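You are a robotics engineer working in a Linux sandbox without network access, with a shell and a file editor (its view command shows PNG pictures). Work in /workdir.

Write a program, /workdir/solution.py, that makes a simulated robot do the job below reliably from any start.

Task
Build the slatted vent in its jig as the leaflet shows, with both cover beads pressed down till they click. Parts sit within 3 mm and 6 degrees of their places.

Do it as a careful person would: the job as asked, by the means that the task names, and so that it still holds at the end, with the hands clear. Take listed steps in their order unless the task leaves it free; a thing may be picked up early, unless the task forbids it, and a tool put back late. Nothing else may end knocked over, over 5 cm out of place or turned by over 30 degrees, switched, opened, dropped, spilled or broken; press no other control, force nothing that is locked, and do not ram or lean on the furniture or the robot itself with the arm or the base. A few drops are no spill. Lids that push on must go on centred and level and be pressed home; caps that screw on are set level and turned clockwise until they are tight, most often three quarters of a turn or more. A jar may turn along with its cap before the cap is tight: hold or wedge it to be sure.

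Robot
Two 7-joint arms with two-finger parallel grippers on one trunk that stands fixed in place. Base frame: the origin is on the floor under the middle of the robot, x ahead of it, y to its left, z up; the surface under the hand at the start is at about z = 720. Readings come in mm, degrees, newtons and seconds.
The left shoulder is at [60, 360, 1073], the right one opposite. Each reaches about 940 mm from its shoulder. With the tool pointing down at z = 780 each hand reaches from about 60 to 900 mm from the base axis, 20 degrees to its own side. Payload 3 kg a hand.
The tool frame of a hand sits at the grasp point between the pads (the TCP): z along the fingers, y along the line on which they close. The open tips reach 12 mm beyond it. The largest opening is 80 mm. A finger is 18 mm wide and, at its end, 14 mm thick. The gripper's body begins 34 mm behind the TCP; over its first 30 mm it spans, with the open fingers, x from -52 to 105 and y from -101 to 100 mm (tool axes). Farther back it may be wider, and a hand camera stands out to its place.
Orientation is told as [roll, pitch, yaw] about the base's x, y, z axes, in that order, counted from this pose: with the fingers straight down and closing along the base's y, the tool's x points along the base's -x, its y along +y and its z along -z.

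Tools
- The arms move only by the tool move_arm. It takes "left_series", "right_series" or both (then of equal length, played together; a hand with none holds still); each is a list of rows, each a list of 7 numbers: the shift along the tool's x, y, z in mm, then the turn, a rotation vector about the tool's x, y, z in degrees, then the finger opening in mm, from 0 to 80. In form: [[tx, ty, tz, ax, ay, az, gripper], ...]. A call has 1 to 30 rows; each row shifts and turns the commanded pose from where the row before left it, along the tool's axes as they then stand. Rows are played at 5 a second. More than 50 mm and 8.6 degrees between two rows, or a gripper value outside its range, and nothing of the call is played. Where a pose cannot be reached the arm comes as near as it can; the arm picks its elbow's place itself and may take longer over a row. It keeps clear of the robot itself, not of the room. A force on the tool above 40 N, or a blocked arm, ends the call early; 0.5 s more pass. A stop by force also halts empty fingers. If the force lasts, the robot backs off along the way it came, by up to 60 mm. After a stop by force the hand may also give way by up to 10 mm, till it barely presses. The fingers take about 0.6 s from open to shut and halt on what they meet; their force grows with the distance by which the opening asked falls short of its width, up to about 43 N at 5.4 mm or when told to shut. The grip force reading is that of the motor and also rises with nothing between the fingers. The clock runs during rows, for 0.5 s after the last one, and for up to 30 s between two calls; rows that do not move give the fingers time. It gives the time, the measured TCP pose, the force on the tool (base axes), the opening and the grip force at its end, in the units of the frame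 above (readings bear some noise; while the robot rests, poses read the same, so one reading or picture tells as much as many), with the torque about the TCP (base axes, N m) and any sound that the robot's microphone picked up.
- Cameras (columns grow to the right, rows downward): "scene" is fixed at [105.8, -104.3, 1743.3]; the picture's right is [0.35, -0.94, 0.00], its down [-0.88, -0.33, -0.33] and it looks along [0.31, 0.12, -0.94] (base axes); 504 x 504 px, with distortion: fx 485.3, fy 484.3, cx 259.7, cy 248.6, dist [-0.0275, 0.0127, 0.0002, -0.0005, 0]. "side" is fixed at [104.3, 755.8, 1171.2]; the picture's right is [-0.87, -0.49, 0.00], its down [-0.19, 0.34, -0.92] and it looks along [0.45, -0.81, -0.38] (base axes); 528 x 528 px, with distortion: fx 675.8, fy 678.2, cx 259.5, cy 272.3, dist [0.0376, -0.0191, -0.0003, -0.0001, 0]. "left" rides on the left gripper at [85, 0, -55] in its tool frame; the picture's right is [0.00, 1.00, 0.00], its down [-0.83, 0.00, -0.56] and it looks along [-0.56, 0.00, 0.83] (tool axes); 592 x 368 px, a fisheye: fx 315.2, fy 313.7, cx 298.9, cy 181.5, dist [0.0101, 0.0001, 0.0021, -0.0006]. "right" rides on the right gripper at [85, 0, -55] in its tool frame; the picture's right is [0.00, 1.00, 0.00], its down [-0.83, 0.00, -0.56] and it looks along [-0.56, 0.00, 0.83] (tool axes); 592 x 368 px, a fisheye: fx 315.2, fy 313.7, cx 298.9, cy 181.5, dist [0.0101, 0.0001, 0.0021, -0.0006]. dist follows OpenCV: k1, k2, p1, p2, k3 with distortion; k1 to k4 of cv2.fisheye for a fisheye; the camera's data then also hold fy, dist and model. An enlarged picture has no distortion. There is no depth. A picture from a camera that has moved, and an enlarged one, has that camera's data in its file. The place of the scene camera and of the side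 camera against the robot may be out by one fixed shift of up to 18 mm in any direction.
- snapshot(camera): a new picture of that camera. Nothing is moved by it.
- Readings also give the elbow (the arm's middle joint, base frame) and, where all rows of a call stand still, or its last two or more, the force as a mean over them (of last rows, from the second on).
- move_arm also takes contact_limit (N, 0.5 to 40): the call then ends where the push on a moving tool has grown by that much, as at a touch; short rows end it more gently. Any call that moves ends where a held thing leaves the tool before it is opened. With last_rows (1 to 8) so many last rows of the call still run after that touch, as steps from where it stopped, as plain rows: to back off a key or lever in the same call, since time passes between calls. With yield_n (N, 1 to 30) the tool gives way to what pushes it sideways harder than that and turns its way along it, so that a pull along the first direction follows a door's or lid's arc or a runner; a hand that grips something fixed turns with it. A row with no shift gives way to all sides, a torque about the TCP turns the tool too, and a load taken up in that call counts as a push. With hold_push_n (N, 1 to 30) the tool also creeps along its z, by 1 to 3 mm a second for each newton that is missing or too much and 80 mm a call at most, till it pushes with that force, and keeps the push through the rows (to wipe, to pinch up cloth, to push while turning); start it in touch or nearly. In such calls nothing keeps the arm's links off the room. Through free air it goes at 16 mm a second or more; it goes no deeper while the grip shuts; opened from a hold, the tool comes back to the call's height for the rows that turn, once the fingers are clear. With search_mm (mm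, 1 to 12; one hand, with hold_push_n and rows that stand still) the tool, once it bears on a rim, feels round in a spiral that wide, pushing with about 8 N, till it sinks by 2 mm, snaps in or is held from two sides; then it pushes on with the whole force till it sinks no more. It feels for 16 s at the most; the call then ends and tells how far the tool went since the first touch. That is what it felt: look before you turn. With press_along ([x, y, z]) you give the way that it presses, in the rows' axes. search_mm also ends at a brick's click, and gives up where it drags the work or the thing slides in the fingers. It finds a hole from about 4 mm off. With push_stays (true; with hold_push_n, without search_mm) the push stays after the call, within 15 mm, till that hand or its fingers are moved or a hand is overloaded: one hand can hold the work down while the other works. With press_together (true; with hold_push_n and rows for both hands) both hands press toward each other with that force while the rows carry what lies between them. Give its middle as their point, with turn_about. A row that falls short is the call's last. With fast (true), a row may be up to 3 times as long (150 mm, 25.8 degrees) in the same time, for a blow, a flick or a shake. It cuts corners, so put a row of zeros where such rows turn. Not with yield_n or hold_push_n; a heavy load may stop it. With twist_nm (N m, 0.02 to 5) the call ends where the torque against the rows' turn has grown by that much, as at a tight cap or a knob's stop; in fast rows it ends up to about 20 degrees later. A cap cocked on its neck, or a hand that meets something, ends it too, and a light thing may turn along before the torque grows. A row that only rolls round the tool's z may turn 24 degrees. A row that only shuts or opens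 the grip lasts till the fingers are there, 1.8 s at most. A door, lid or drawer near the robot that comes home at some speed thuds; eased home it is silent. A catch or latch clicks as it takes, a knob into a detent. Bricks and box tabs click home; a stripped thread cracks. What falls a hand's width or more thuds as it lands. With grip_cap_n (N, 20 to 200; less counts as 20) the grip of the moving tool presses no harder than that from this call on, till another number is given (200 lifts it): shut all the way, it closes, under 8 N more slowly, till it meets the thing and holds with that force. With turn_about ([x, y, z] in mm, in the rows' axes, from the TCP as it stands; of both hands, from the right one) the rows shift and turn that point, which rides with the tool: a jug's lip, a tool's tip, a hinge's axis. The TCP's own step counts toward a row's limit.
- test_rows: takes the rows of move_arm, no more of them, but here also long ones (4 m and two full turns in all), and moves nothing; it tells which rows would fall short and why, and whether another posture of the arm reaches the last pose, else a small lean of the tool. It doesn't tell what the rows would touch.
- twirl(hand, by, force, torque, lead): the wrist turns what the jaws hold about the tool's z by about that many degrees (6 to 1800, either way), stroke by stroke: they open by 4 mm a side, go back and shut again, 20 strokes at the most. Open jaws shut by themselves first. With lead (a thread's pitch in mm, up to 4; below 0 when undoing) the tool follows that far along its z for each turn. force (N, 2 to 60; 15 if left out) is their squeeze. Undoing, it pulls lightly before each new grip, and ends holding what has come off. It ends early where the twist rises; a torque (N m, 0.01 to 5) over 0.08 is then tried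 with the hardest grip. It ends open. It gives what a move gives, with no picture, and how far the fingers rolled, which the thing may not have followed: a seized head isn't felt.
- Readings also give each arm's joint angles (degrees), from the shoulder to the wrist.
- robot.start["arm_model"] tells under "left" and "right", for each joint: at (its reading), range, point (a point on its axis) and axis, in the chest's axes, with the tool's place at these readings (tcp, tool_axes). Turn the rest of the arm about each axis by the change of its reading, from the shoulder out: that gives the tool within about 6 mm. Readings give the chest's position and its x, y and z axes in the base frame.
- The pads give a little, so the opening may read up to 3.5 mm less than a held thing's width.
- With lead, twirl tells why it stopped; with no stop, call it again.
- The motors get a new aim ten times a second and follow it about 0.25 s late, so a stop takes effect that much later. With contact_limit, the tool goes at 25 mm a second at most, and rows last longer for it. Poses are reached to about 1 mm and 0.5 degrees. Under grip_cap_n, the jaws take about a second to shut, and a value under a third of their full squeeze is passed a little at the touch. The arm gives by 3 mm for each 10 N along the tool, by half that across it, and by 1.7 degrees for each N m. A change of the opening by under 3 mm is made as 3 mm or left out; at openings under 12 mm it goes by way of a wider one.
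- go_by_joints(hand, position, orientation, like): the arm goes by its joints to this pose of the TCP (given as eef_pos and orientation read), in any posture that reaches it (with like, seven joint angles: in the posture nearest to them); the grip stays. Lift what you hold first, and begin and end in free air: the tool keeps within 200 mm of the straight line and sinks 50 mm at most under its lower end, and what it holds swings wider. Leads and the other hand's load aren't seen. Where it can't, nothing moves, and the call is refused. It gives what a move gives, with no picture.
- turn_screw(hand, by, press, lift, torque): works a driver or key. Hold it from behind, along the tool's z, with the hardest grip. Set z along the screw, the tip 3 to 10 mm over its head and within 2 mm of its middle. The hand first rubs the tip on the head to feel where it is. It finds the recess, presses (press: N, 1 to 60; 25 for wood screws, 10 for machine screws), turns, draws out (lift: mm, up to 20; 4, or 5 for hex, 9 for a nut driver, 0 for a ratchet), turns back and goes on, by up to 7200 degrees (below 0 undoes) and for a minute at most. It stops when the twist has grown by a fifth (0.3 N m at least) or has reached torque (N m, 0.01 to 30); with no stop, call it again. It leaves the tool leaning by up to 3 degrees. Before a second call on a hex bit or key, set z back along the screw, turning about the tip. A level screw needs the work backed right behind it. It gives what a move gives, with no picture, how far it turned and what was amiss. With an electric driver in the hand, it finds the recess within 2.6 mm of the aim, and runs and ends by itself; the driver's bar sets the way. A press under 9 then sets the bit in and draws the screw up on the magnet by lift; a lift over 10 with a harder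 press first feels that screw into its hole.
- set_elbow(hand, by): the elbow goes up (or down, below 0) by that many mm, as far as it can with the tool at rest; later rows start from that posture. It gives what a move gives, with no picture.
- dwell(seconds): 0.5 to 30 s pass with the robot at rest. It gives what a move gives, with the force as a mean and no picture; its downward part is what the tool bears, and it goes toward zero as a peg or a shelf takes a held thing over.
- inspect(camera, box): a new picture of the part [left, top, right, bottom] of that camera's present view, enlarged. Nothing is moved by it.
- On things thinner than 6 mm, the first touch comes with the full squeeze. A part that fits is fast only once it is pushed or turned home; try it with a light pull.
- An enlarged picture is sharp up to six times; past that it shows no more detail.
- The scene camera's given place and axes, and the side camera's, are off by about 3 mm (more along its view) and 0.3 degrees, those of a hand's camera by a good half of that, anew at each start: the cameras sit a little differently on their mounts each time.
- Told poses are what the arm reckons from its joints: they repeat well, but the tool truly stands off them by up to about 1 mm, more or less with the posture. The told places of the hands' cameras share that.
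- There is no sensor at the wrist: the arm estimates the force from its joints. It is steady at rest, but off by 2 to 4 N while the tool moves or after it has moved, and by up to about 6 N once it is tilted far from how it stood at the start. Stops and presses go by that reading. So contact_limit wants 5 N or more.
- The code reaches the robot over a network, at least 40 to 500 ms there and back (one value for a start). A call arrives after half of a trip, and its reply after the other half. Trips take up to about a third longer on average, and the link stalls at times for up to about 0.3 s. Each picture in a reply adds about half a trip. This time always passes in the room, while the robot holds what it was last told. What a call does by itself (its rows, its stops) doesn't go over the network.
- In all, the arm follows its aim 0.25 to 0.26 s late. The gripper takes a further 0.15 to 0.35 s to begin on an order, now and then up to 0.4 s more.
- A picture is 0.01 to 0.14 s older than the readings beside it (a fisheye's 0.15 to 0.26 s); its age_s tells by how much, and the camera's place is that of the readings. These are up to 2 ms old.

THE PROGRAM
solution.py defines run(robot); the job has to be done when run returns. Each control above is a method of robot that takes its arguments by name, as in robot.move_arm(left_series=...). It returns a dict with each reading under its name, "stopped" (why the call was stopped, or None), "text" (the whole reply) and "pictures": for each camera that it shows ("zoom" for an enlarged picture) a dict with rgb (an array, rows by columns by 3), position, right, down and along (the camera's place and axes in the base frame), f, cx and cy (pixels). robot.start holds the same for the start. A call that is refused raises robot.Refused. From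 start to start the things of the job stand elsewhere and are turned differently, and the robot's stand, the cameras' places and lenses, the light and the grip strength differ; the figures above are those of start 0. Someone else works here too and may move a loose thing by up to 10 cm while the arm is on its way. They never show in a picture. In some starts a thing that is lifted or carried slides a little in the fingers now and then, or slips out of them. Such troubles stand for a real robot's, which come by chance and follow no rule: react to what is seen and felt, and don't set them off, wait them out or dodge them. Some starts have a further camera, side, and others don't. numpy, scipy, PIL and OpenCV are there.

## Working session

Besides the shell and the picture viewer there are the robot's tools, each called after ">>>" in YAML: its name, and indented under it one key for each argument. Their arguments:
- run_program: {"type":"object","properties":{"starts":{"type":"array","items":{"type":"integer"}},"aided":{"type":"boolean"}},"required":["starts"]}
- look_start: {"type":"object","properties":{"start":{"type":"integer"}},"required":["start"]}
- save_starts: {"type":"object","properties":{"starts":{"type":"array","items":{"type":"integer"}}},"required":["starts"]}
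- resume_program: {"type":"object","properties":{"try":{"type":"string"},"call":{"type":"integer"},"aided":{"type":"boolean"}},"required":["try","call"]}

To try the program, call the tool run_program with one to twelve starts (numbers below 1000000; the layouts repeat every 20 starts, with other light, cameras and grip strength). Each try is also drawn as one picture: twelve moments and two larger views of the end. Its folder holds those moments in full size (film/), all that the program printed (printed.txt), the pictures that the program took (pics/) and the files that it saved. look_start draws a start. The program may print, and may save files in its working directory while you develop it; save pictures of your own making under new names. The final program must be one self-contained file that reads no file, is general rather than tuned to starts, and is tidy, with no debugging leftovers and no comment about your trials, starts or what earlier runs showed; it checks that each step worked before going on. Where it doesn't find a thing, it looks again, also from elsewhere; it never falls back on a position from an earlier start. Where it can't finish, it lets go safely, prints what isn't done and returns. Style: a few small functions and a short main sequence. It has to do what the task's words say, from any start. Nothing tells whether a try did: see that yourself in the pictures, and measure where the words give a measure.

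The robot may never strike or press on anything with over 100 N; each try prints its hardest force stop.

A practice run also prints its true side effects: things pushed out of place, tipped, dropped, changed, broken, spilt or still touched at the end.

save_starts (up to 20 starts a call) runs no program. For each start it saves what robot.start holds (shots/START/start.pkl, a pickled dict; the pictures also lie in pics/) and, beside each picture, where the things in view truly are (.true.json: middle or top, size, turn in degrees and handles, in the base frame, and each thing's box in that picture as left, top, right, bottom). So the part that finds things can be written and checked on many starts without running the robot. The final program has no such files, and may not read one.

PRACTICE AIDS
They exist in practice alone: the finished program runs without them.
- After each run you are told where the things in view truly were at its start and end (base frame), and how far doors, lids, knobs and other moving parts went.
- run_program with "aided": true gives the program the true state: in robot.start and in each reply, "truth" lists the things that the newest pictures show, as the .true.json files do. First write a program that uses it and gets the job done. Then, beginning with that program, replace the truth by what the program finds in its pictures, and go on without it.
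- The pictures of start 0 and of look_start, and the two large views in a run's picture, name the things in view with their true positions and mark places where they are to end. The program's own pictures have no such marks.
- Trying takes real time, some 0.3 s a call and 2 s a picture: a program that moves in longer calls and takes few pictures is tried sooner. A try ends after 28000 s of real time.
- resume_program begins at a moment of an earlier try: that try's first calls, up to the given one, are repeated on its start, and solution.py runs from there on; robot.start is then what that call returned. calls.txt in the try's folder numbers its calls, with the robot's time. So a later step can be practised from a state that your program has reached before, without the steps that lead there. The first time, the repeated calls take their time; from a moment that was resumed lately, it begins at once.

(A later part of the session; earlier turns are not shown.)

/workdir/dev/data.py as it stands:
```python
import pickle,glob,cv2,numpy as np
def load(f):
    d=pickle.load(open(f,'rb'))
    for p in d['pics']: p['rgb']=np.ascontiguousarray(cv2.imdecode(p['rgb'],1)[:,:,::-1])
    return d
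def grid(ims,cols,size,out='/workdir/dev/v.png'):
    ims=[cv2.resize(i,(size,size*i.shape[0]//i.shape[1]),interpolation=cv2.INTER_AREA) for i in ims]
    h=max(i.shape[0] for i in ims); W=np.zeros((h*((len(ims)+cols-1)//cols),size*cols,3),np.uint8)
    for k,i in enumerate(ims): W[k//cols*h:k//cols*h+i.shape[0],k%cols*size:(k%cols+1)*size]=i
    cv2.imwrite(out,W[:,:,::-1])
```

>>> run_program:
  starts: [100,101,103,105,106,108,114,115,116,117,118,119]

```text
start 100: the program ran to its end; ended at 579 s after 398 calls; force stops 0; side effects: none; picture: runs/015_start100/film.png
truly, at the start (base frame, mm): far vent stile middle [622.0, 176.0, 759.0], turned -86.0 degrees; dovetailed rail middle [411.0, -359.0, 738.0], turned -58.0 degrees; dovetailed rail middle [367.0, -167.0, 755.0], turned 82.0 degrees; vent slat middle [345.0, 275.0, 754.0], turned 0.0 degrees; vent slat middle [387.0, 275.0, 754.0], turned 0.0 degrees; vent slat middle [429.0, 275.0, 754.0], turned 0.0 degrees; vent slat middle [471.0, 275.0, 754.0], turned 0.0 degrees; vent slat middle [513.0, 275.0, 754.0], turned 0.0 degrees; vent slat middle [555.0, 275.0, 754.0], turned 0.0 degrees; walnut cover bead middle [440.0, -218.0, 753.0], turned 0.0 degrees; walnut cover bead middle [440.0, -265.0, 753.0], turned 0.0 degrees; vent leaflet middle [788.0, 43.0, 853.0], turned -93.0 degrees; vent kit board middle [460.0, 40.0, 734.0], turned -90.0 degrees; buffing cloth middle [798.0, -364.0, 739.0], its own corners [[778.0, -212.0, 729.0], [787.0, -374.0, 721.0], [846.0, -472.0, 721.0], [724.0, -336.0, 721.0]], 27% lying open; near vent stile middle [325.0, 40.0, 759.0], turned -90.0 degrees; folded orange t-shirt middle [470.0, 611.0, 749.0], turned -89.0 degrees
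truly, at the end (base frame, mm): far vent stile middle [476.0, 40.0, 759.0], turned -90.0 degrees; dovetailed rail middle [400.0, 148.0, 755.0], turned 90.0 degrees; dovetailed rail middle [400.0, -68.0, 755.0], turned -90.0 degrees; vent slat middle [400.0, 25.0, 756.0], turned -90.0 degrees; vent slat middle [400.0, -5.0, 756.0], turned 90.0 degrees; vent slat middle [400.0, 115.0, 756.0], turned 90.0 degrees; vent slat middle [400.0, 85.0, 756.0], turned 90.0 degrees; vent slat middle [399.0, 55.0, 756.0], turned 90.0 degrees; vent slat middle [400.0, -35.0, 756.0], turned 90.0 degrees; walnut cover bead middle [325.0, 40.0, 778.0], turned 90.0 degrees; walnut cover bead middle [476.0, 40.0, 778.0], turned 90.0 degrees; folded orange t-shirt middle [470.0, 611.0, 749.0], turned -89.0 degrees; folded orange t-shirt middle [476.0, 603.0, 729.0], turned -91.0 degrees; orange t-shirt middle [774.0, 619.0, 763.0], its own corners (two of the hem, then the upper outer ends) [[684.0, 595.0, 723.0], [780.0, 630.0, 722.0], [687.0, 509.0, 729.0], [707.0, 676.0, 721.0]], the middle of its top edge [877.0, 588.0, 722.0], 12% lying open
right arm stopped: stopped in row 4 (right hand): the held thing left the tool; the commanded pose is now the measured one
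the fingers do not get down beside the rail
The vent is built.

start 101: the program ran to its end; ended at 434 s after 324 calls; force stops 0; side effects: none; picture: runs/015_start101/film.png
truly, at the start (base frame, mm): far vent stile middle [610.0, -10.0, 759.0], turned -90.0 degrees; dovetailed rail middle [453.0, -233.0, 755.0], turned -91.0 degrees; dovetailed rail middle [490.0, -411.0, 738.0], turned 89.0 degrees; vent slat middle [395.0, 225.0, 754.0], turned 0.0 degrees; vent slat middle [437.0, 225.0, 754.0], turned 0.0 degrees; vent slat middle [479.0, 225.0, 754.0], turned 0.0 degrees; vent slat middle [521.0, 225.0, 754.0], turned 0.0 degrees; vent slat middle [563.0, 225.0, 754.0], turned 0.0 degrees; vent slat middle [605.0, 225.0, 754.0], turned 0.0 degrees; walnut cover bead middle [490.0, -268.0, 753.0], turned 0.0 degrees; walnut cover bead middle [490.0, -315.0, 753.0], turned 0.0 degrees; vent kit board middle [510.0, -10.0, 734.0], turned -90.0 degrees; near vent stile middle [375.0, -10.0, 759.0], turned -90.0 degrees; vent leaflet middle [827.0, 57.0, 853.0], turned -92.0 degrees
truly, at the end (base frame, mm): far vent stile middle [526.0, -10.0, 759.0], turned -90.0 degrees; dovetailed rail middle [451.0, -118.0, 755.0], turned -90.0 degrees; dovetailed rail middle [451.0, 98.0, 755.0], turned 90.0 degrees; vent slat middle [450.0, 35.0, 756.0], turned 90.0 degrees; vent slat middle [450.0, 5.0, 756.0], turned 90.0 degrees; vent slat middle [450.0, 65.0, 756.0], turned 90.0 degrees; vent slat middle [451.0, -85.0, 756.0], turned 90.0 degrees; vent slat middle [450.0, -25.0, 756.0], turned 90.0 degrees; vent slat middle [450.0, -55.0, 756.0], turned 90.0 degrees; walnut cover bead middle [375.0, -9.0, 778.0], turned 90.0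 degrees; walnut cover bead middle [526.0, -10.0, 778.0], turned 90.0 degrees; folded orange t-shirt middle [520.0, 561.0, 749.0], turned -89.0 degrees; folded orange t-shirt middle [526.0, 553.0, 729.0], turned -91.0 degrees
The vent is built.

start 103: the program ran to its end; ended at 500 s after 345 calls; force stops 0; side effects: none; picture: runs/015_start103/film.png
truly, at the start (base frame, mm): far vent stile middle [710.0, -10.0, 759.0], turned -90.0 degrees; dovetailed rail middle [527.0, -200.0, 755.0], turned -90.0 degrees; dovetailed rail middle [693.0, -200.0, 755.0], turned -90.0 degrees; vent slat middle [495.0, 225.0, 754.0], turned 0.0 degrees; vent slat middle [537.0, 225.0, 754.0], turned 0.0 degrees; vent slat middle [579.0, 225.0, 754.0], turned 0.0 degrees; vent slat middle [621.0, 225.0, 754.0], turned 0.0 degrees; vent slat middle [663.0, 225.0, 754.0], turned 0.0 degrees; vent slat middle [705.0, 225.0, 754.0], turned 0.0 degrees; walnut cover bead middle [590.0, -268.0, 753.0], turned 0.0 degrees; walnut cover bead middle [590.0, -315.0, 753.0], turned 0.0 degrees; near vent stile middle [475.0, -10.0, 759.0], turned -90.0 degrees; vent kit board middle [610.0, -10.0, 734.0], turned -90.0 degrees; folded orange t-shirt middle [620.0, 561.0, 749.0], turned -89.0 degrees; folded orange t-shirt middle [626.0, 553.0, 729.0], turned -91.0 degrees
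truly, at the end (base frame, mm): far vent stile middle [626.0, -11.0, 759.0], turned -90.0 degrees; dovetailed rail middle [550.0, -118.0, 755.0], turned -90.0 degrees; dovetailed rail middle [550.0, 98.0, 755.0], turned -90.0 degrees; vent slat middle [550.0, -55.0, 756.0], turned 90.0 degrees; vent slat middle [550.0, 5.0, 756.0], turned 90.0 degrees; vent slat middle [549.0, 65.0, 756.0], turned 90.0 degrees; vent slat middle [550.0, 35.0, 756.0], turned 90.0 degrees; vent slat middle [549.0, -85.0, 756.0], turned 90.0 degrees; vent slat middle [550.0, -25.0, 756.0], turned 90.0 degrees; walnut cover bead middle [475.0, -10.0, 778.0], turned 90.0 degrees; walnut cover bead middle [626.0, -11.0, 778.0], turned 90.0 degrees; folded orange t-shirt middle [620.0, 561.0, 749.0], turned -89.0 degrees; folded orange t-shirt middle [626.0, 553.0, 729.0], turned -91.0 degrees
left arm stopped: stopped in row 3 (left hand): the held thing left the tool; the commanded pose is now the measured one
The vent is built.

start 105: the program ran to its end; ended at 482 s after 316 calls; force stops 0; side effects: none; picture: runs/015_start105/film.png
truly, at the start (base frame, mm): far vent stile middle [710.0, -10.0, 759.0], turned -90.0 degrees; dovetailed rail middle [497.0, -217.0, 755.0], turned 95.0 degrees; dovetailed rail middle [693.0, -200.0, 755.0], turned -90.0 degrees; vent slat middle [495.0, 225.0, 754.0], turned 0.0 degrees; vent slat middle [537.0, 225.0, 754.0], turned 0.0 degrees; vent slat middle [579.0, 225.0, 754.0], turned 0.0 degrees; vent slat middle [621.0, 225.0, 754.0], turned 0.0 degrees; vent slat middle [663.0, 225.0, 754.0], turned 0.0 degrees; vent slat middle [705.0, 225.0, 754.0], turned 0.0 degrees; walnut cover bead middle [590.0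, -268.0, 753.0], turned 0.0 degrees; walnut cover bead middle [590.0, -315.0, 753.0], turned 0.0 degrees; near vent stile middle [475.0, -10.0, 759.0], turned -90.0 degrees; vent kit board middle [610.0, -10.0, 734.0], turned -90.0 degrees; vent leaflet middle [937.0, 81.0, 853.0], turned -88.0 degrees
truly, at the end (base frame, mm): far vent stile middle [625.0, -11.0, 759.0], turned -90.0 degrees; dovetailed rail middle [550.0, -118.0, 755.0], turned 90.0 degrees; dovetailed rail middle [550.0, 98.0, 755.0], turned -90.0 degrees; vent slat middle [549.0, -25.0, 756.0], turned 90.0 degrees; vent slat middle [549.0, -85.0, 756.0], turned 90.0 degrees; vent slat middle [549.0, -55.0, 756.0], turned 90.0 degrees; vent slat middle [549.0, 35.0, 756.0], turned 90.0 degrees; vent slat middle [549.0, 5.0, 756.0], turned 90.0 degrees; vent slat middle [549.0, 65.0, 756.0], turned 90.0 degrees; walnut cover bead middle [475.0, -10.0, 778.0], turned 90.0 degrees; walnut cover bead middle [625.0, -11.0, 778.0], turned 90.0 degrees; folded orange t-shirt middle [620.0, 561.0, 749.0], turned -89.0 degrees; folded orange t-shirt middle [626.0, 553.0, 729.0], turned -91.0 degrees
The vent is built.

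start 106: the program ran to its end; ended at 558 s after 364 calls; force stops 0; side effects: none; picture: runs/015_start106/film.png
truly, at the start (base frame, mm): far vent stile middle [560.0, -10.0, 759.0], turned -90.0 degrees; dovetailed rail middle [336.0, -197.0, 755.0], turned -111.0 degrees; dovetailed rail middle [543.0, -200.0, 755.0], turned -90.0 degrees; vent slat middle [345.0, 225.0, 754.0], turned 0.0 degrees; vent slat middle [387.0, 225.0, 754.0], turned 0.0 degrees; vent slat middle [429.0, 225.0, 754.0], turned 0.0 degrees; vent slat middle [471.0, 225.0, 754.0], turned 0.0 degrees; vent slat middle [513.0, 225.0, 754.0], turned 0.0 degrees; vent slat middle [555.0, 225.0, 754.0], turned 0.0 degrees; walnut cover bead middle [440.0, -268.0, 753.0], turned 0.0 degrees; walnut cover bead middle [440.0, -315.0, 753.0], turned 0.0 degrees; vent leaflet middle [783.0, 79.0, 853.0], turned -94.0 degrees; vent kit board middle [460.0, -10.0, 734.0], turned -90.0 degrees; buffing cloth middle [798.0, -414.0, 739.0], its own corners [[778.0, -262.0, 729.0], [787.0, -424.0, 721.0], [845.0, -523.0, 721.0], [724.0, -386.0, 721.0]], 27% lying open; near vent stile middle [325.0, -10.0, 759.0], turned -90.0 degrees
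truly, at the end (base frame, mm): far vent stile middle [476.0, -11.0, 759.0], turned -90.0 degrees; dovetailed rail middle [400.0, -118.0, 755.0], turned -90.0 degrees; dovetailed rail middle [400.0, 97.0, 755.0], turned -90.0 degrees; vent slat middle [400.0, 64.0, 756.0], turned -90.0 degrees; vent slat middle [400.0, 4.0, 756.0], turned 90.0 degrees; vent slat middle [400.0, 34.0, 756.0], turned 90.0 degrees; vent slat middle [400.0, -86.0, 756.0], turned 90.0 degrees; vent slat middle [400.0, -56.0, 756.0], turned 90.0 degrees; vent slat middle [400.0, -26.0, 756.0], turned 90.0 degrees; walnut cover bead middle [325.0, -10.0, 778.0], turned 90.0 degrees; walnut cover bead middle [476.0, -11.0, 778.0], turned 90.0 degrees; folded orange t-shirt middle [470.0, 561.0, 749.0], turned -89.0 degrees; folded orange t-shirt middle [476.0, 553.0, 729.0], turned -91.0 degrees; orange t-shirt middle [775.0, 569.0, 763.0], its own corners (two of the hem, then the upper outer ends) [[684.0, 545.0, 723.0], [780.0, 580.0, 722.0], [687.0, 459.0, 729.0], [707.0, 626.0, 721.0]], the middle of its top edge [878.0, 537.0, 722.0], 12% lying open
left arm stopped: stopped in row 3 (left hand): the held thing left the tool; the commanded pose is now the measured one
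The vent is built.

start 108: the program ran to its end; ended at 434 s after 319 calls; force stops 0; side effects: none; picture: runs/015_start108/film.png
truly, at the start (base frame, mm): far vent stile middle [710.0, 90.0, 759.0], turned -90.0 degrees; dovetailed rail middle [532.0, -290.0, 738.0], turned 64.0 degrees; dovetailed rail middle [511.0, -94.0, 755.0], turned 107.0 degrees; vent slat middle [495.0, 325.0, 754.0], turned 0.0 degrees; vent slat middle [537.0, 325.0, 754.0], turned 0.0 degrees; vent slat middle [579.0, 325.0, 754.0], turned 0.0 degrees; vent slat middle [621.0, 325.0, 754.0], turned 0.0 degrees; vent slat middle [663.0, 325.0, 754.0], turned 0.0 degrees; vent slat middle [705.0, 325.0, 754.0], turned 0.0 degrees; walnut cover bead middle [590.0, -168.0, 753.0], turned 0.0 degrees; walnut cover bead middle [590.0, -215.0, 753.0], turned 0.0 degrees; near vent stile middle [475.0, 90.0, 759.0], turned -90.0 degrees; vent kit board middle [610.0, 90.0, 734.0], turned -90.0 degrees
truly, at the end (base frame, mm): far vent stile middle [626.0, 90.0, 759.0], turned -90.0 degrees; dovetailed rail middle [550.0, 198.0, 755.0], turned 90.0 degrees; dovetailed rail middle [550.0, -17.0, 755.0], turned 90.0 degrees; vent slat middle [551.0, 135.0, 756.0], turned 90.0 degrees; vent slat middle [551.0, 75.0, 756.0], turned 90.0 degrees; vent slat middle [551.0, 45.0, 756.0], turned 90.0 degrees; vent slat middle [550.0, 15.0, 756.0], turned 90.0 degrees; vent slat middle [549.0, 105.0, 756.0], turned 90.0 degrees; vent slat middle [550.0, 165.0, 756.0], turned 90.0 degrees; walnut cover bead middle [475.0, 91.0, 778.0], turned 90.0 degrees; walnut cover bead middle [626.0, 90.0, 778.0], turned 90.0 degrees; folded orange t-shirt middle [620.0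, 661.0, 749.0], turned -89.0 degrees; folded orange t-shirt middle [626.0, 653.0, 729.0], turned -91.0 degrees
The vent is built.

start 114: the program ran to its end; ended at 446 s after 336 calls; force stops 0; side effects: none; picture: runs/015_start114/film.png
truly, at the start (base frame, mm): far vent stile middle [560.0, 90.0, 759.0], turned -90.0 degrees; dovetailed rail middle [347.0, -73.0, 755.0], turned 96.0 degrees; dovetailed rail middle [543.0, -100.0, 755.0], turned -90.0 degrees; vent slat middle [345.0, 325.0, 754.0], turned 0.0 degrees; vent slat middle [387.0, 325.0, 754.0], turned 0.0 degrees; vent slat middle [429.0, 325.0, 754.0], turned 0.0 degrees; vent slat middle [471.0, 325.0, 754.0], turned 0.0 degrees; vent slat middle [513.0, 325.0, 754.0], turned 0.0 degrees; vent slat middle [555.0, 325.0, 754.0], turned 0.0 degrees; walnut cover bead middle [440.0, -168.0, 753.0], turned 0.0 degrees; walnut cover bead middle [440.0, -215.0, 753.0], turned 0.0 degrees; vent kit board middle [460.0, 90.0, 734.0], turned -90.0 degrees; near vent stile middle [325.0, 90.0, 759.0], turned -90.0 degrees; vent leaflet middle [774.0, 88.0, 853.0], turned -89.0 degrees; buffing cloth middle [798.0, -314.0, 739.0], its own corners [[778.0, -162.0, 729.0], [787.0, -324.0, 721.0], [846.0, -422.0, 721.0], [724.0, -286.0, 721.0]], 27% lying open
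truly, at the end (base frame, mm): far vent stile middle [476.0, 90.0, 759.0], turned -90.0 degrees; dovetailed rail middle [400.0, -18.0, 755.0], turned -90.0 degrees; dovetailed rail middle [400.0, 198.0, 755.0], turned -90.0 degrees; vent slat middle [400.0, 135.0, 756.0], turned -90.0 degrees; vent slat middle [400.0, 105.0, 756.0], turned 90.0 degrees; vent slat middle [399.0, 165.0, 756.0], turned 90.0 degrees; vent slat middle [400.0, 15.0, 756.0], turned 90.0 degrees; vent slat middle [399.0, 75.0, 756.0], turned 90.0 degrees; vent slat middle [400.0, 45.0, 756.0], turned 90.0 degrees; walnut cover bead middle [325.0, 90.0, 778.0], turned 90.0 degrees; walnut cover bead middle [476.0, 90.0, 778.0], turned 90.0 degrees; folded orange t-shirt middle [470.0, 661.0, 749.0], turned -89.0 degrees; folded orange t-shirt middle [476.0, 653.0, 729.0], turned -91.0 degrees; orange t-shirt middle [774.0, 669.0, 763.0], its own corners (two of the hem, then the upper outer ends) [[684.0, 645.0, 723.0], [780.0, 680.0, 722.0], [687.0, 559.0, 729.0], [707.0, 726.0, 721.0]], the middle of its top edge [877.0, 638.0, 722.0], 12% lying open
The vent is built.

start 115: the program ran to its end; ended at 421 s after 319 calls; force stops 0; side effects: none; picture: runs/015_start115/film.png
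truly, at the start (base frame, mm): far vent stile middle [760.0, 40.0, 759.0], turned -90.0 degrees; dovetailed rail middle [648.0, -304.0, 738.0], turned 90.0 degrees; dovetailed rail middle [743.0, -150.0, 755.0], turned -90.0 degrees; vent slat middle [545.0, 275.0, 754.0], turned 0.0 degrees; vent slat middle [587.0, 275.0, 754.0], turned 0.0 degrees; vent slat middle [629.0, 275.0, 754.0], turned 0.0 degrees; vent slat middle [671.0, 275.0, 754.0], turned 0.0 degrees; vent slat middle [713.0, 275.0, 754.0], turned 0.0 degrees; vent slat middle [755.0, 275.0, 754.0], turned 0.0 degrees; walnut cover bead middle [640.0, -218.0, 753.0], turned 0.0 degrees; walnut cover bead middle [640.0, -265.0, 753.0], turned 0.0 degrees; vent kit board middle [660.0, 40.0, 734.0], turned -90.0 degrees; near vent stile middle [525.0, 40.0, 759.0], turned -90.0 degrees; folded orange t-shirt middle [670.0, 611.0, 749.0], turned -89.0 degrees; buffing cloth middle [998.0, -364.0, 739.0], its own corners [[978.0, -212.0, 729.0], [987.0, -374.0, 721.0], [1046.0, -472.0, 721.0], [924.0, -336.0, 721.0]], 27% lying open; folded orange t-shirt middle [676.0, 603.0, 729.0], turned -91.0 degrees
truly, at the end (base frame, mm): far vent stile middle [676.0, 40.0, 759.0], turned -90.0 degrees; dovetailed rail middle [600.0, 148.0, 755.0], turned 90.0 degrees; dovetailed rail middle [600.0, -68.0, 755.0], turned -90.0 degrees; vent slat middle [599.0, 85.0, 756.0], turned 90.0 degrees; vent slat middle [599.0, 55.0, 756.0], turned 90.0 degrees; vent slat middle [600.0, 115.0, 756.0], turned 90.0 degrees; vent slat middle [599.0, -35.0, 756.0], turned 90.0 degrees; vent slat middle [599.0, -5.0, 756.0], turned 90.0 degrees; vent slat middle [600.0, 25.0, 756.0], turned 90.0 degrees; walnut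 cover bead middle [525.0, 40.0, 778.0], turned 90.0 degrees; walnut cover bead middle [676.0, 40.0, 778.0], turned 90.0 degrees; folded orange t-shirt middle [670.0, 611.0, 749.0], turned -89.0 degrees; folded orange t-shirt middle [676.0, 603.0, 729.0], turned -91.0 degrees
The vent is built.

start 116: the program ran to its end; ended at 408 s after 296 calls; force stops 0; side effects: none; picture: runs/015_start116/film.png
truly, at the start (base frame, mm): far vent stile middle [610.0, -10.0, 759.0], turned -90.0 degrees; dovetailed rail middle [427.0, -200.0, 755.0], turned -90.0 degrees; dovetailed rail middle [593.0, -200.0, 755.0], turned -90.0 degrees; vent slat middle [395.0, 225.0, 754.0], turned 0.0 degrees; vent slat middle [437.0, 225.0, 754.0], turned 0.0 degrees; vent slat middle [479.0, 225.0, 754.0], turned 0.0 degrees; vent slat middle [521.0, 225.0, 754.0], turned 0.0 degrees; vent slat middle [563.0, 225.0, 754.0], turned 0.0 degrees; vent slat middle [605.0, 225.0, 754.0], turned 0.0 degrees; walnut cover bead middle [490.0, -268.0, 753.0], turned 0.0 degrees; walnut cover bead middle [490.0, -315.0, 753.0], turned 0.0 degrees; vent leaflet middle [821.0, -25.0, 853.0], turned -85.0 degrees; folded orange t-shirt middle [520.0, 561.0, 749.0], turned -89.0 degrees; folded orange t-shirt middle [526.0, 553.0, 729.0], turned -91.0 degrees; vent kit board middle [510.0, -10.0, 734.0], turned -90.0 degrees; buffing cloth middle [848.0, -414.0, 739.0], its own corners [[828.0, -262.0, 729.0], [837.0, -424.0, 721.0], [895.0, -523.0, 721.0], [774.0, -386.0, 721.0]], 27% lying open
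truly, at the end (base frame, mm): far vent stile middle [526.0, -11.0, 759.0], turned -90.0 degrees; dovetailed rail middle [451.0, 97.0, 755.0], turned -90.0 degrees; dovetailed rail middle [451.0, -119.0, 755.0], turned -90.0 degrees; vent slat middle [395.0, 225.0, 754.0], turned 0.0 degrees; vent slat middle [437.0, 225.0, 754.0], turned 0.0 degrees; vent slat middle [478.0, 226.0, 754.0], turned 0.0 degrees; vent slat middle [451.0, -26.0, 756.0], turned 90.0 degrees; vent slat middle [451.0, -102.0, 771.0], turned 87.0 degrees; vent slat middle [450.0, -56.0, 756.0], turned 90.0 degrees; walnut cover bead middle [490.0, -268.0, 753.0], turned 0.0 degrees; walnut cover bead middle [490.0, -315.0, 753.0], turned 0.0 degrees; folded orange t-shirt middle [520.0, 561.0, 749.0], turned -89.0 degrees; folded orange t-shirt middle [526.0, 553.0, 729.0], turned -91.0 degrees
the slat does not sit in its place
the slat does not go in
the slat does not go in
Not done: a slat could not be fitted

start 117: the program ran to its end; ended at 535 s after 348 calls; force stops 0; side effects: none; picture: runs/015_start117/film.png
truly, at the start (base frame, mm): far vent stile middle [560.0, -10.0, 759.0], turned -90.0 degrees; dovetailed rail middle [377.0, -200.0, 755.0], turned -90.0 degrees; dovetailed rail middle [543.0, -200.0, 755.0], turned -90.0 degrees; vent slat middle [345.0, 225.0, 754.0], turned 0.0 degrees; vent slat middle [387.0, 225.0, 754.0], turned 0.0 degrees; vent slat middle [429.0, 225.0, 754.0], turned 0.0 degrees; vent slat middle [471.0, 225.0, 754.0], turned 0.0 degrees; vent slat middle [513.0, 225.0, 754.0], turned 0.0 degrees; vent slat middle [555.0, 225.0, 754.0], turned 0.0 degrees; walnut cover bead middle [440.0, -268.0, 753.0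], turned 0.0 degrees; walnut cover bead middle [440.0, -315.0, 753.0], turned 0.0 degrees; vent kit board middle [460.0, -10.0, 734.0], turned -90.0 degrees; folded orange t-shirt middle [470.0, 561.0, 749.0], turned -89.0 degrees; folded orange t-shirt middle [476.0, 553.0, 729.0], turned -91.0 degrees; near vent stile middle [325.0, -10.0, 759.0], turned -90.0 degrees; vent leaflet middle [779.0, 101.0, 853.0], turned -85.0 degrees
truly, at the end (base frame, mm): far vent stile middle [476.0, -10.0, 759.0], turned -90.0 degrees; dovetailed rail middle [401.0, -118.0, 755.0], turned 90.0 degrees; dovetailed rail middle [401.0, 98.0, 755.0], turned -90.0 degrees; vent slat middle [400.0, 5.0, 756.0], turned -90.0 degrees; vent slat middle [401.0, -25.0, 756.0], turned 90.0 degrees; vent slat middle [400.0, -85.0, 756.0], turned 90.0 degrees; vent slat middle [399.0, 65.0, 756.0], turned 90.0 degrees; vent slat middle [399.0, 35.0, 756.0], turned 90.0 degrees; vent slat middle [400.0, -55.0, 756.0], turned 90.0 degrees; walnut cover bead middle [325.0, -10.0, 778.0], turned 90.0 degrees; walnut cover bead middle [476.0, -10.0, 778.0], turned 90.0 degrees; folded orange t-shirt middle [470.0, 561.0, 749.0], turned -89.0 degrees; folded orange t-shirt middle [476.0, 553.0, 729.0], turned -91.0 degrees; orange t-shirt middle [775.0, 569.0, 763.0], its own corners (two of the hem, then the upper outer ends) [[684.0, 545.0, 723.0], [780.0, 580.0, 722.0], [687.0, 459.0, 729.0], [707.0, 626.0, 721.0]], the middle of its top edge [878.0, 537.0, 722.0], 12% lying open
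right arm stopped: stopped in row 4 (right hand): the held thing left the tool; the commanded pose is now the measured one
The vent is built.

start 118: the program ran to its end; ended at 607 s after 414 calls; force stops 0; side effects: none; picture: runs/015_start118/film.png
truly, at the start (base frame, mm): far vent stile middle [610.0, 140.0, 759.0], turned -90.0 degrees; dovetailed rail middle [427.0, -50.0, 755.0], turned -90.0 degrees; dovetailed rail middle [593.0, -50.0, 755.0], turned -90.0 degrees; vent slat middle [395.0, 375.0, 754.0], turned 0.0 degrees; vent slat middle [437.0, 375.0, 754.0], turned 0.0 degrees; vent slat middle [479.0, 375.0, 754.0], turned 0.0 degrees; vent slat middle [521.0, 375.0, 754.0], turned 0.0 degrees; vent slat middle [563.0, 375.0, 754.0], turned 0.0 degrees; vent slat middle [605.0, 375.0, 754.0], turned 0.0 degrees; walnut cover bead middle [490.0, -118.0, 753.0], turned 0.0 degrees; walnut cover bead middle [490.0, -165.0, 753.0], turned 0.0 degrees; near vent stile middle [375.0, 140.0, 759.0], turned -90.0 degrees; vent kit board middle [510.0, 140.0, 734.0], turned -90.0 degrees
truly, at the end (base frame, mm): far vent stile middle [526.0, 141.0, 759.0], turned -90.0 degrees; dovetailed rail middle [451.0, 33.0, 755.0], turned 90.0 degrees; dovetailed rail middle [451.0, 249.0, 755.0], turned -90.0 degrees; vent slat middle [449.0, 155.0, 756.0], turned 90.0 degrees; vent slat middle [450.0, 185.0, 756.0], turned 90.0 degrees; vent slat middle [451.0, 215.0, 756.0], turned 90.0 degrees; vent slat middle [451.0, 65.0, 756.0], turned 90.0 degrees; vent slat middle [450.0, 95.0, 756.0], turned 90.0 degrees; vent slat middle [450.0, 125.0, 756.0], turned 90.0 degrees; walnut cover bead middle [375.0, 141.0, 778.0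], turned 90.0 degrees; walnut cover bead middle [526.0, 141.0, 778.0], turned 90.0 degrees; folded orange t-shirt middle [520.0, 711.0, 749.0], turned -89.0 degrees; folded orange t-shirt middle [526.0, 703.0, 729.0], turned -91.0 degrees
the cover bead does not go in
The vent is built.

start 119: the program ran to its end; ended at 506 s after 324 calls; force stops 0; side effects: none; picture: runs/015_start119/film.png
truly, at the start (base frame, mm): far vent stile middle [710.0, 140.0, 759.0], turned -90.0 degrees; dovetailed rail middle [518.0, -55.0, 755.0], turned -108.0 degrees; dovetailed rail middle [693.0, -50.0, 755.0], turned -90.0 degrees; vent slat middle [495.0, 375.0, 754.0], turned 0.0 degrees; vent slat middle [537.0, 375.0, 754.0], turned 0.0 degrees; vent slat middle [579.0, 375.0, 754.0], turned 0.0 degrees; vent slat middle [621.0, 375.0, 754.0], turned 0.0 degrees; vent slat middle [663.0, 375.0, 754.0], turned 0.0 degrees; vent slat middle [705.0, 375.0, 754.0], turned 0.0 degrees; walnut cover bead middle [590.0, -118.0, 753.0], turned 0.0 degrees; walnut cover bead middle [590.0, -165.0, 753.0], turned 0.0 degrees; near vent stile middle [475.0, 140.0, 759.0], turned -90.0 degrees; folded orange t-shirt middle [620.0, 711.0, 749.0], turned -89.0 degrees; folded orange t-shirt middle [626.0, 703.0, 729.0], turned -91.0 degrees; vent kit board middle [610.0, 140.0, 734.0], turned -90.0 degrees
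truly, at the end (base frame, mm): far vent stile middle [626.0, 140.0, 759.0], turned -90.0 degrees; dovetailed rail middle [550.0, 32.0, 755.0], turned -90.0 degrees; dovetailed rail middle [551.0, 248.0, 755.0], turned -90.0 degrees; vent slat middle [550.0, 155.0, 756.0], turned 90.0 degrees; vent slat middle [550.0, 185.0, 756.0], turned 90.0 degrees; vent slat middle [551.0, 215.0, 756.0], turned 90.0 degrees; vent slat middle [551.0, 95.0, 756.0], turned 90.0 degrees; vent slat middle [551.0, 65.0, 756.0], turned 90.0 degrees; vent slat middle [550.0, 125.0, 756.0], turned 90.0 degrees; walnut cover bead middle [475.0, 140.0, 778.0], turned 90.0 degrees; walnut cover bead middle [626.0, 140.0, 778.0], turned -90.0 degrees; folded orange t-shirt middle [620.0, 711.0, 749.0], turned -89.0 degrees; folded orange t-shirt middle [626.0, 703.0, 729.0], turned -91.0 degrees
The vent is built.
```

View /workdir/runs/015_start116/film.png

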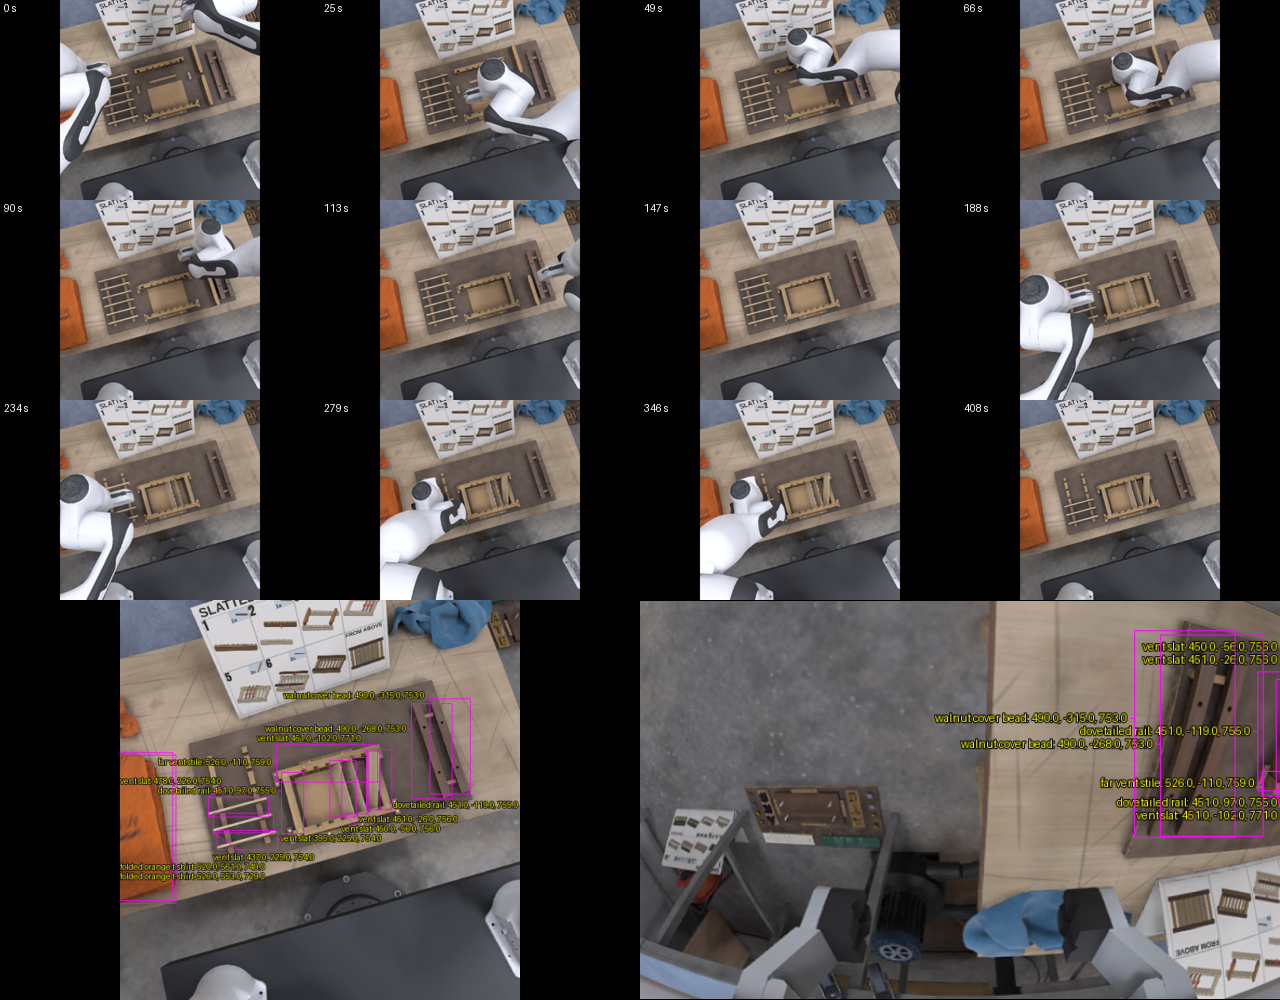

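```bash
cd /workdir/runs/015_start116; ls; ls pics | wc -l; ls pics | grep zoom | tr '\n' ' '; head -c 600 calls.txt; echo; grep -n "inspect" calls.txt | cut -c1-80 | tail -32; cat printed.txt
```

```text
calls.txt
film
film.png
pics
printed.txt
solution.py
128
008_zoom.json 008_zoom.png 009_zoom.json 009_zoom.png 018_zoom.json 018_zoom.png 019_zoom.json 019_zoom.png 027_zoom.json 027_zoom.png 035_zoom.json 035_zoom.png 042_zoom.json 042_zoom.png 046_zoom.json 046_zoom.png 056_zoom.json 056_zoom.png 061_zoom.json 061_zoom.png 066_zoom.json 066_zoom.png 071_zoom.json 071_zoom.png 075_zoom.json 075_zoom.png 081_zoom.json 081_zoom.png 085_zoom.json 085_zoom.png 090_zoom.json 090_zoom.png 095_zoom.json 095_zoom.png 100_zoom.json 100_zoom.png 105_zoom.json 105_zoom.png 110_zoom.json 110_zoom.png 114_zoom.json 114_zoom.png 119_zoom.json 119_zoom.png 123_zoom.json 123_zoom.png 130_zoom.json 130_zoom.png 135_zoom.json 135_zoom.png 141_zoom.json 141_zoom.png 145_zoom.json 145_zoom.png 153_zoom.json 153_zoom.png 157_zoom.json 157_zoom.png 162_zoom.json 162_zoom.png 166_zoom.json 166_zoom.png 172_zoom.json 172_zoom.png 175_zoom.json 175_zoom.png 182_zoom.json 182_zoom.png 188_zoom.json 188_zoom.png 192_zoom.json 192_zoom.png 196_zoom.json 196_zoom.png 201_zoom.json 201_zoom.png 206_zoom.json 206_zoom.png 210_zoom.json 210_zoom.png 216_zoom.json 216_zoom.png 220_zoom.json 220_zoom.png 225_zoom.json 225_zoom.png 229_zoom.json 229_zoom.png 235_zoom.json 235_zoom.png 238_zoom.json 238_zoom.png 242_zoom.json 242_zoom.png 250_zoom.json 250_zoom.png 255_zoom.json 255_zoom.png 263_zoom.json 263_zoom.png 272_zoom.json 272_zoom.png 282_zoom.json 282_zoom.png 286_zoom.json 286_zoom.png 293_zoom.json 293_zoom.png 296_zoom.json 296_zoom.png 301_zoom.json 301_zoom.png 309_zoom.json 309_zoom.png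 315_zoom.json 315_zoom.png 324_zoom.json 324_zoom.png 329_zoom.json 329_zoom.png 1 1.3 s move_arm
2 3.3 s go_by_joints
3 4.2 s move_arm
4 6.0 s go_by_joints
5 7.5 s move_arm
6 8.9 s move_arm
7 9.1 s inspect
8 10.6 s inspect
9 13.8 s move_arm
10 16.2 s go_by_joints
11 17.1 s move_arm
12 19.5 s go_by_joints
13 21.0 s move_arm
14 22.4 s move_arm
15 22.6 s inspect
16 24.4 s inspect
17 25.4 s move_arm
18 27.8 s go_by_joints
19 28.6 s move_arm
20 31.6 s go_by_joints
21 33.9 s move_arm
22 34.0 s inspect
23 37.3 s move_arm
24 39.7 s go_by_joints
25 40.5 s move_arm
26 43.7 s go_by_joints
27 46.3 s move_arm
28 46.5 s inspect
29 47.8 s move_arm
30 48.6 s move_arm
31 49.5 s move_arm
3
131:131 184.1 s inspect
135:135 189.4 s inspect
139:139 196.2 s inspect
144:144 201.5 s inspect
147:147 207.3 s inspect
153:153 214.2 s inspect
158:158 220.8 s inspect
162:162 226.9 s inspect
166:166 232.1 s inspect
170:170 238.6 s inspect
175:175 243.6 s inspect
178:178 249.2 s inspect
184:184 256.1 s inspect
188:188 262.0 s inspect
192:192 267.1 s inspect
196:196 273.7 s inspect
201:201 278.9 s inspect
204:204 284.5 s inspect
208:208 289.9 s inspect
215:215 297.9 s inspect
220:220 304.1 s inspect
227:227 312.3 s inspect
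236:236 322.1 s inspect
245:245 338.2 s inspect
249:249 345.1 s inspect
255:255 351.0 s inspect
258:258 356.8 s inspect
263:263 362.9 s inspect
270:270 371.1 s inspect
276:276 378.5 s inspect
284:284 387.4 s inspect
289:289 393.5 s inspect
the slat does not sit in its place
the slat does not go in
the slat does not go in
Not done: a slat could not be fitted
```

```bash
cd /workdir/dev; cat > zz.py <<'E'
import sys,glob,cv2,numpy as np
from data import grid
d=sys.argv[1]; calls=[l.split() for l in open(d+'/calls.txt') if 'inspect' in l]
zs=sorted(glob.glob(d+'/pics/*_zoom.png')); a,b=map(int,sys.argv[2:4]); ims=[]
for c,z in zip(calls,zs):
    if a<=int(c[0])<=b:
        im=cv2.imread(z)[:,:,::-1].copy(); cv2.putText(im,f'{c[0]} {c[1]}s',(10,40),0,1.3,(255,255,0),3); ims.append(im)
grid(ims,int(sys.argv[4]) if len(sys.argv)>4 else 3,int(sys.argv[5]) if len(sys.argv)>5 else 480)
E
python zz.py ../runs/015_start116 153 178 3 520; sed -n 158,180p ../runs/015_start116/calls.txt
```

```text
158 220.8 s inspect
159 222.8 s move_arm
160 223.8 s move_arm
161 226.7 s move_arm
162 226.9 s inspect
163 228.3 s move_arm
164 230.4 s go_by_joints
165 231.9 s move_arm
166 232.1 s inspect
167 234.0 s move_arm
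168 236.8 s go_by_joints
169 238.4 s move_arm
170 238.6 s inspect
171 239.8 s move_arm
172 240.7 s move_arm
173 241.9 s move_arm
174 243.4 s move_arm
175 243.6 s inspect
176 245.0 s move_arm
177 249.1 s move_arm
178 249.2 s inspect
179 250.4 s move_arm
180 251.3 s move_arm
```

View /workdir/dev/v.png

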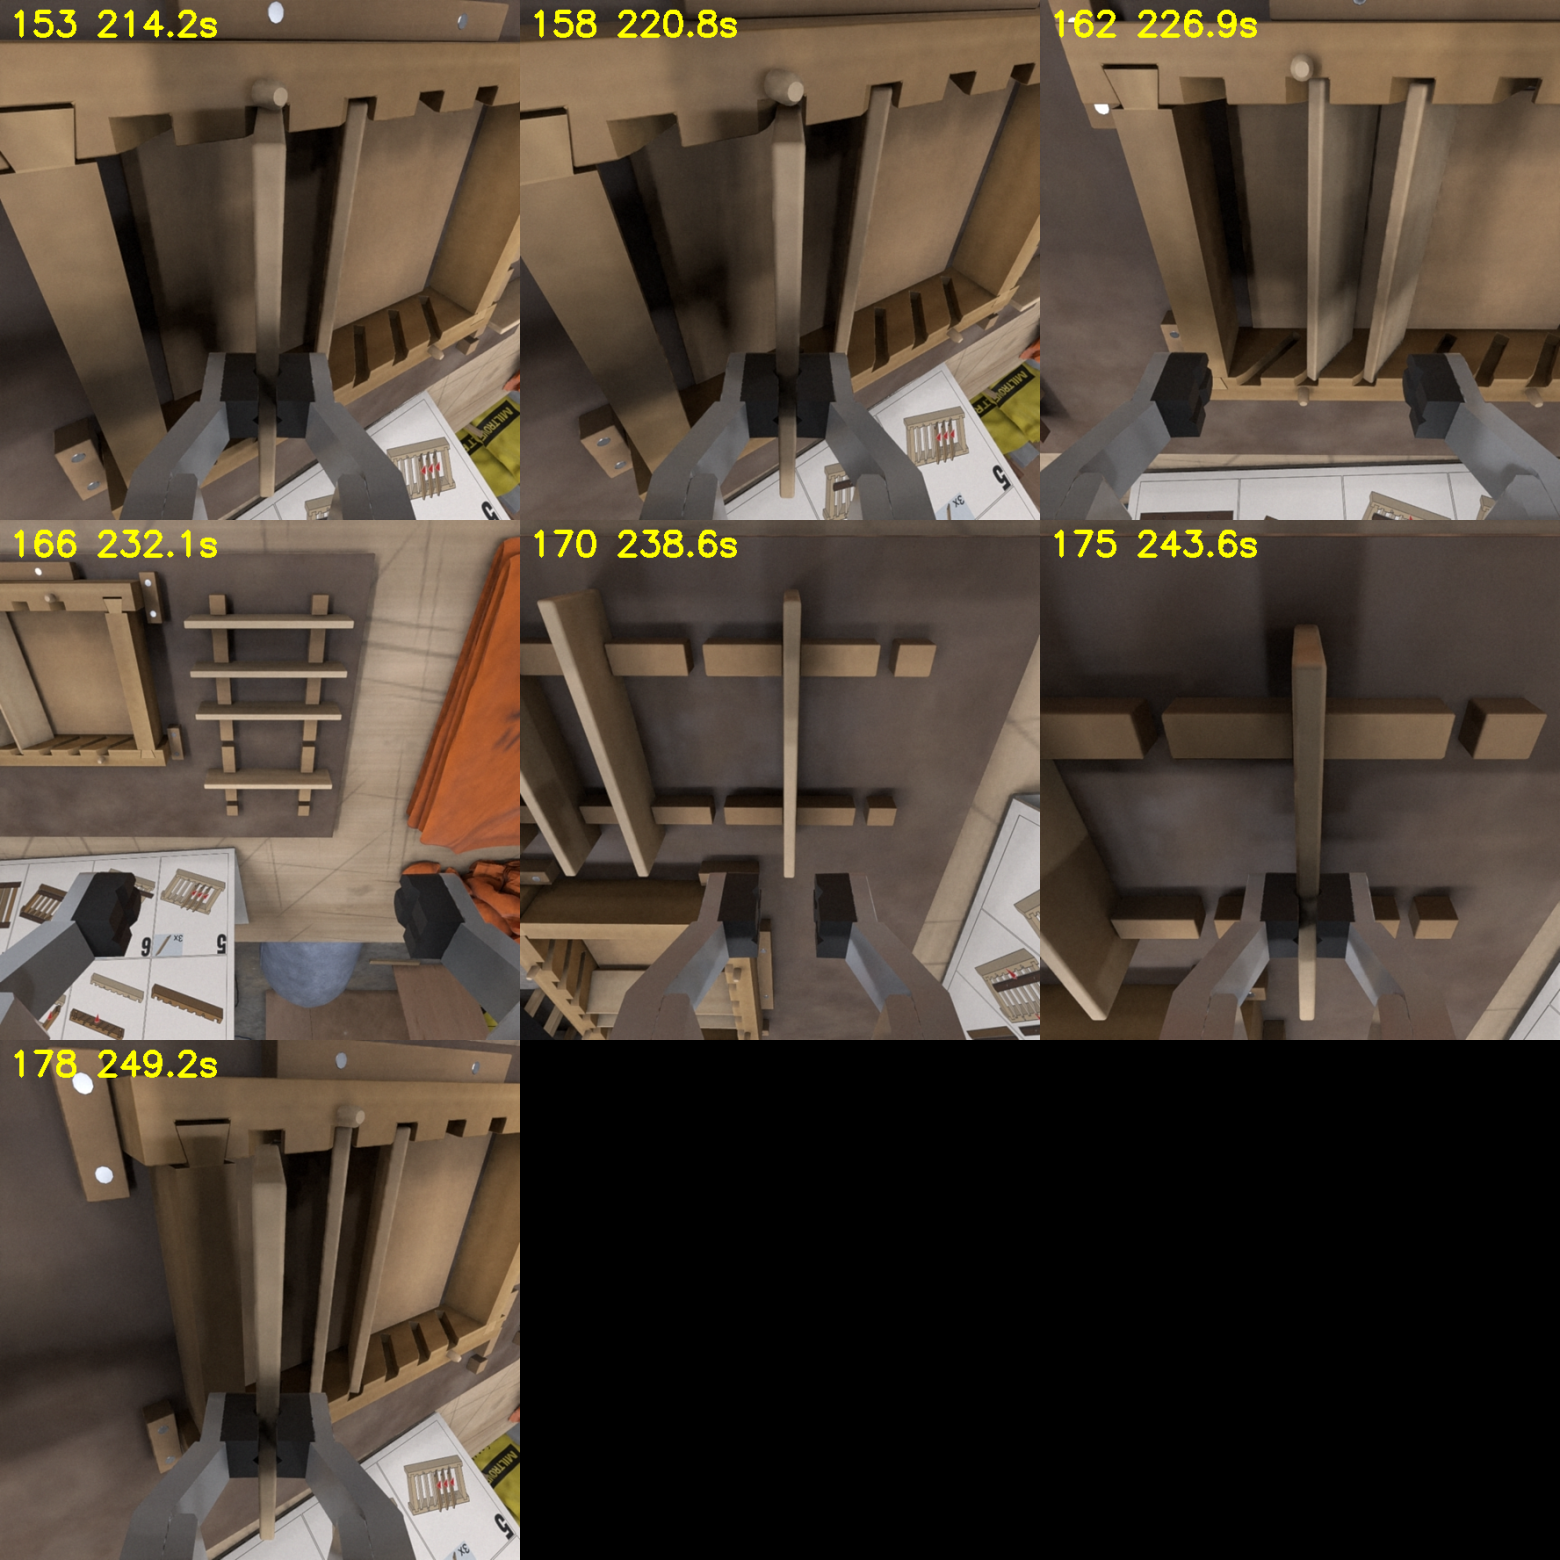

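```bash
cd /workdir/dev; python zz.py ../runs/015_start116 178 192 2 700; sed -n 178,194p ../runs/015_start116/calls.txt; ls ../runs/015_start116/film
```

```text
178 249.2 s inspect
179 250.4 s move_arm
180 251.3 s move_arm
181 252.2 s move_arm
182 254.9 s move_arm
183 255.9 s move_arm
184 256.1 s inspect
185 257.9 s move_arm
186 259.0 s move_arm
187 261.9 s move_arm
188 262.0 s inspect
189 263.4 s move_arm
190 265.5 s go_by_joints
191 266.9 s move_arm
192 267.1 s inspect
193 269.1 s move_arm
194 271.9 s go_by_joints
00_0s.png
01_25s.png
02_49s.png
03_66s.png
04_90s.png
05_113s.png
06_147s.png
07_188s.png
08_234s.png
09_279s.png
10_346s.png
11_408s.png
```

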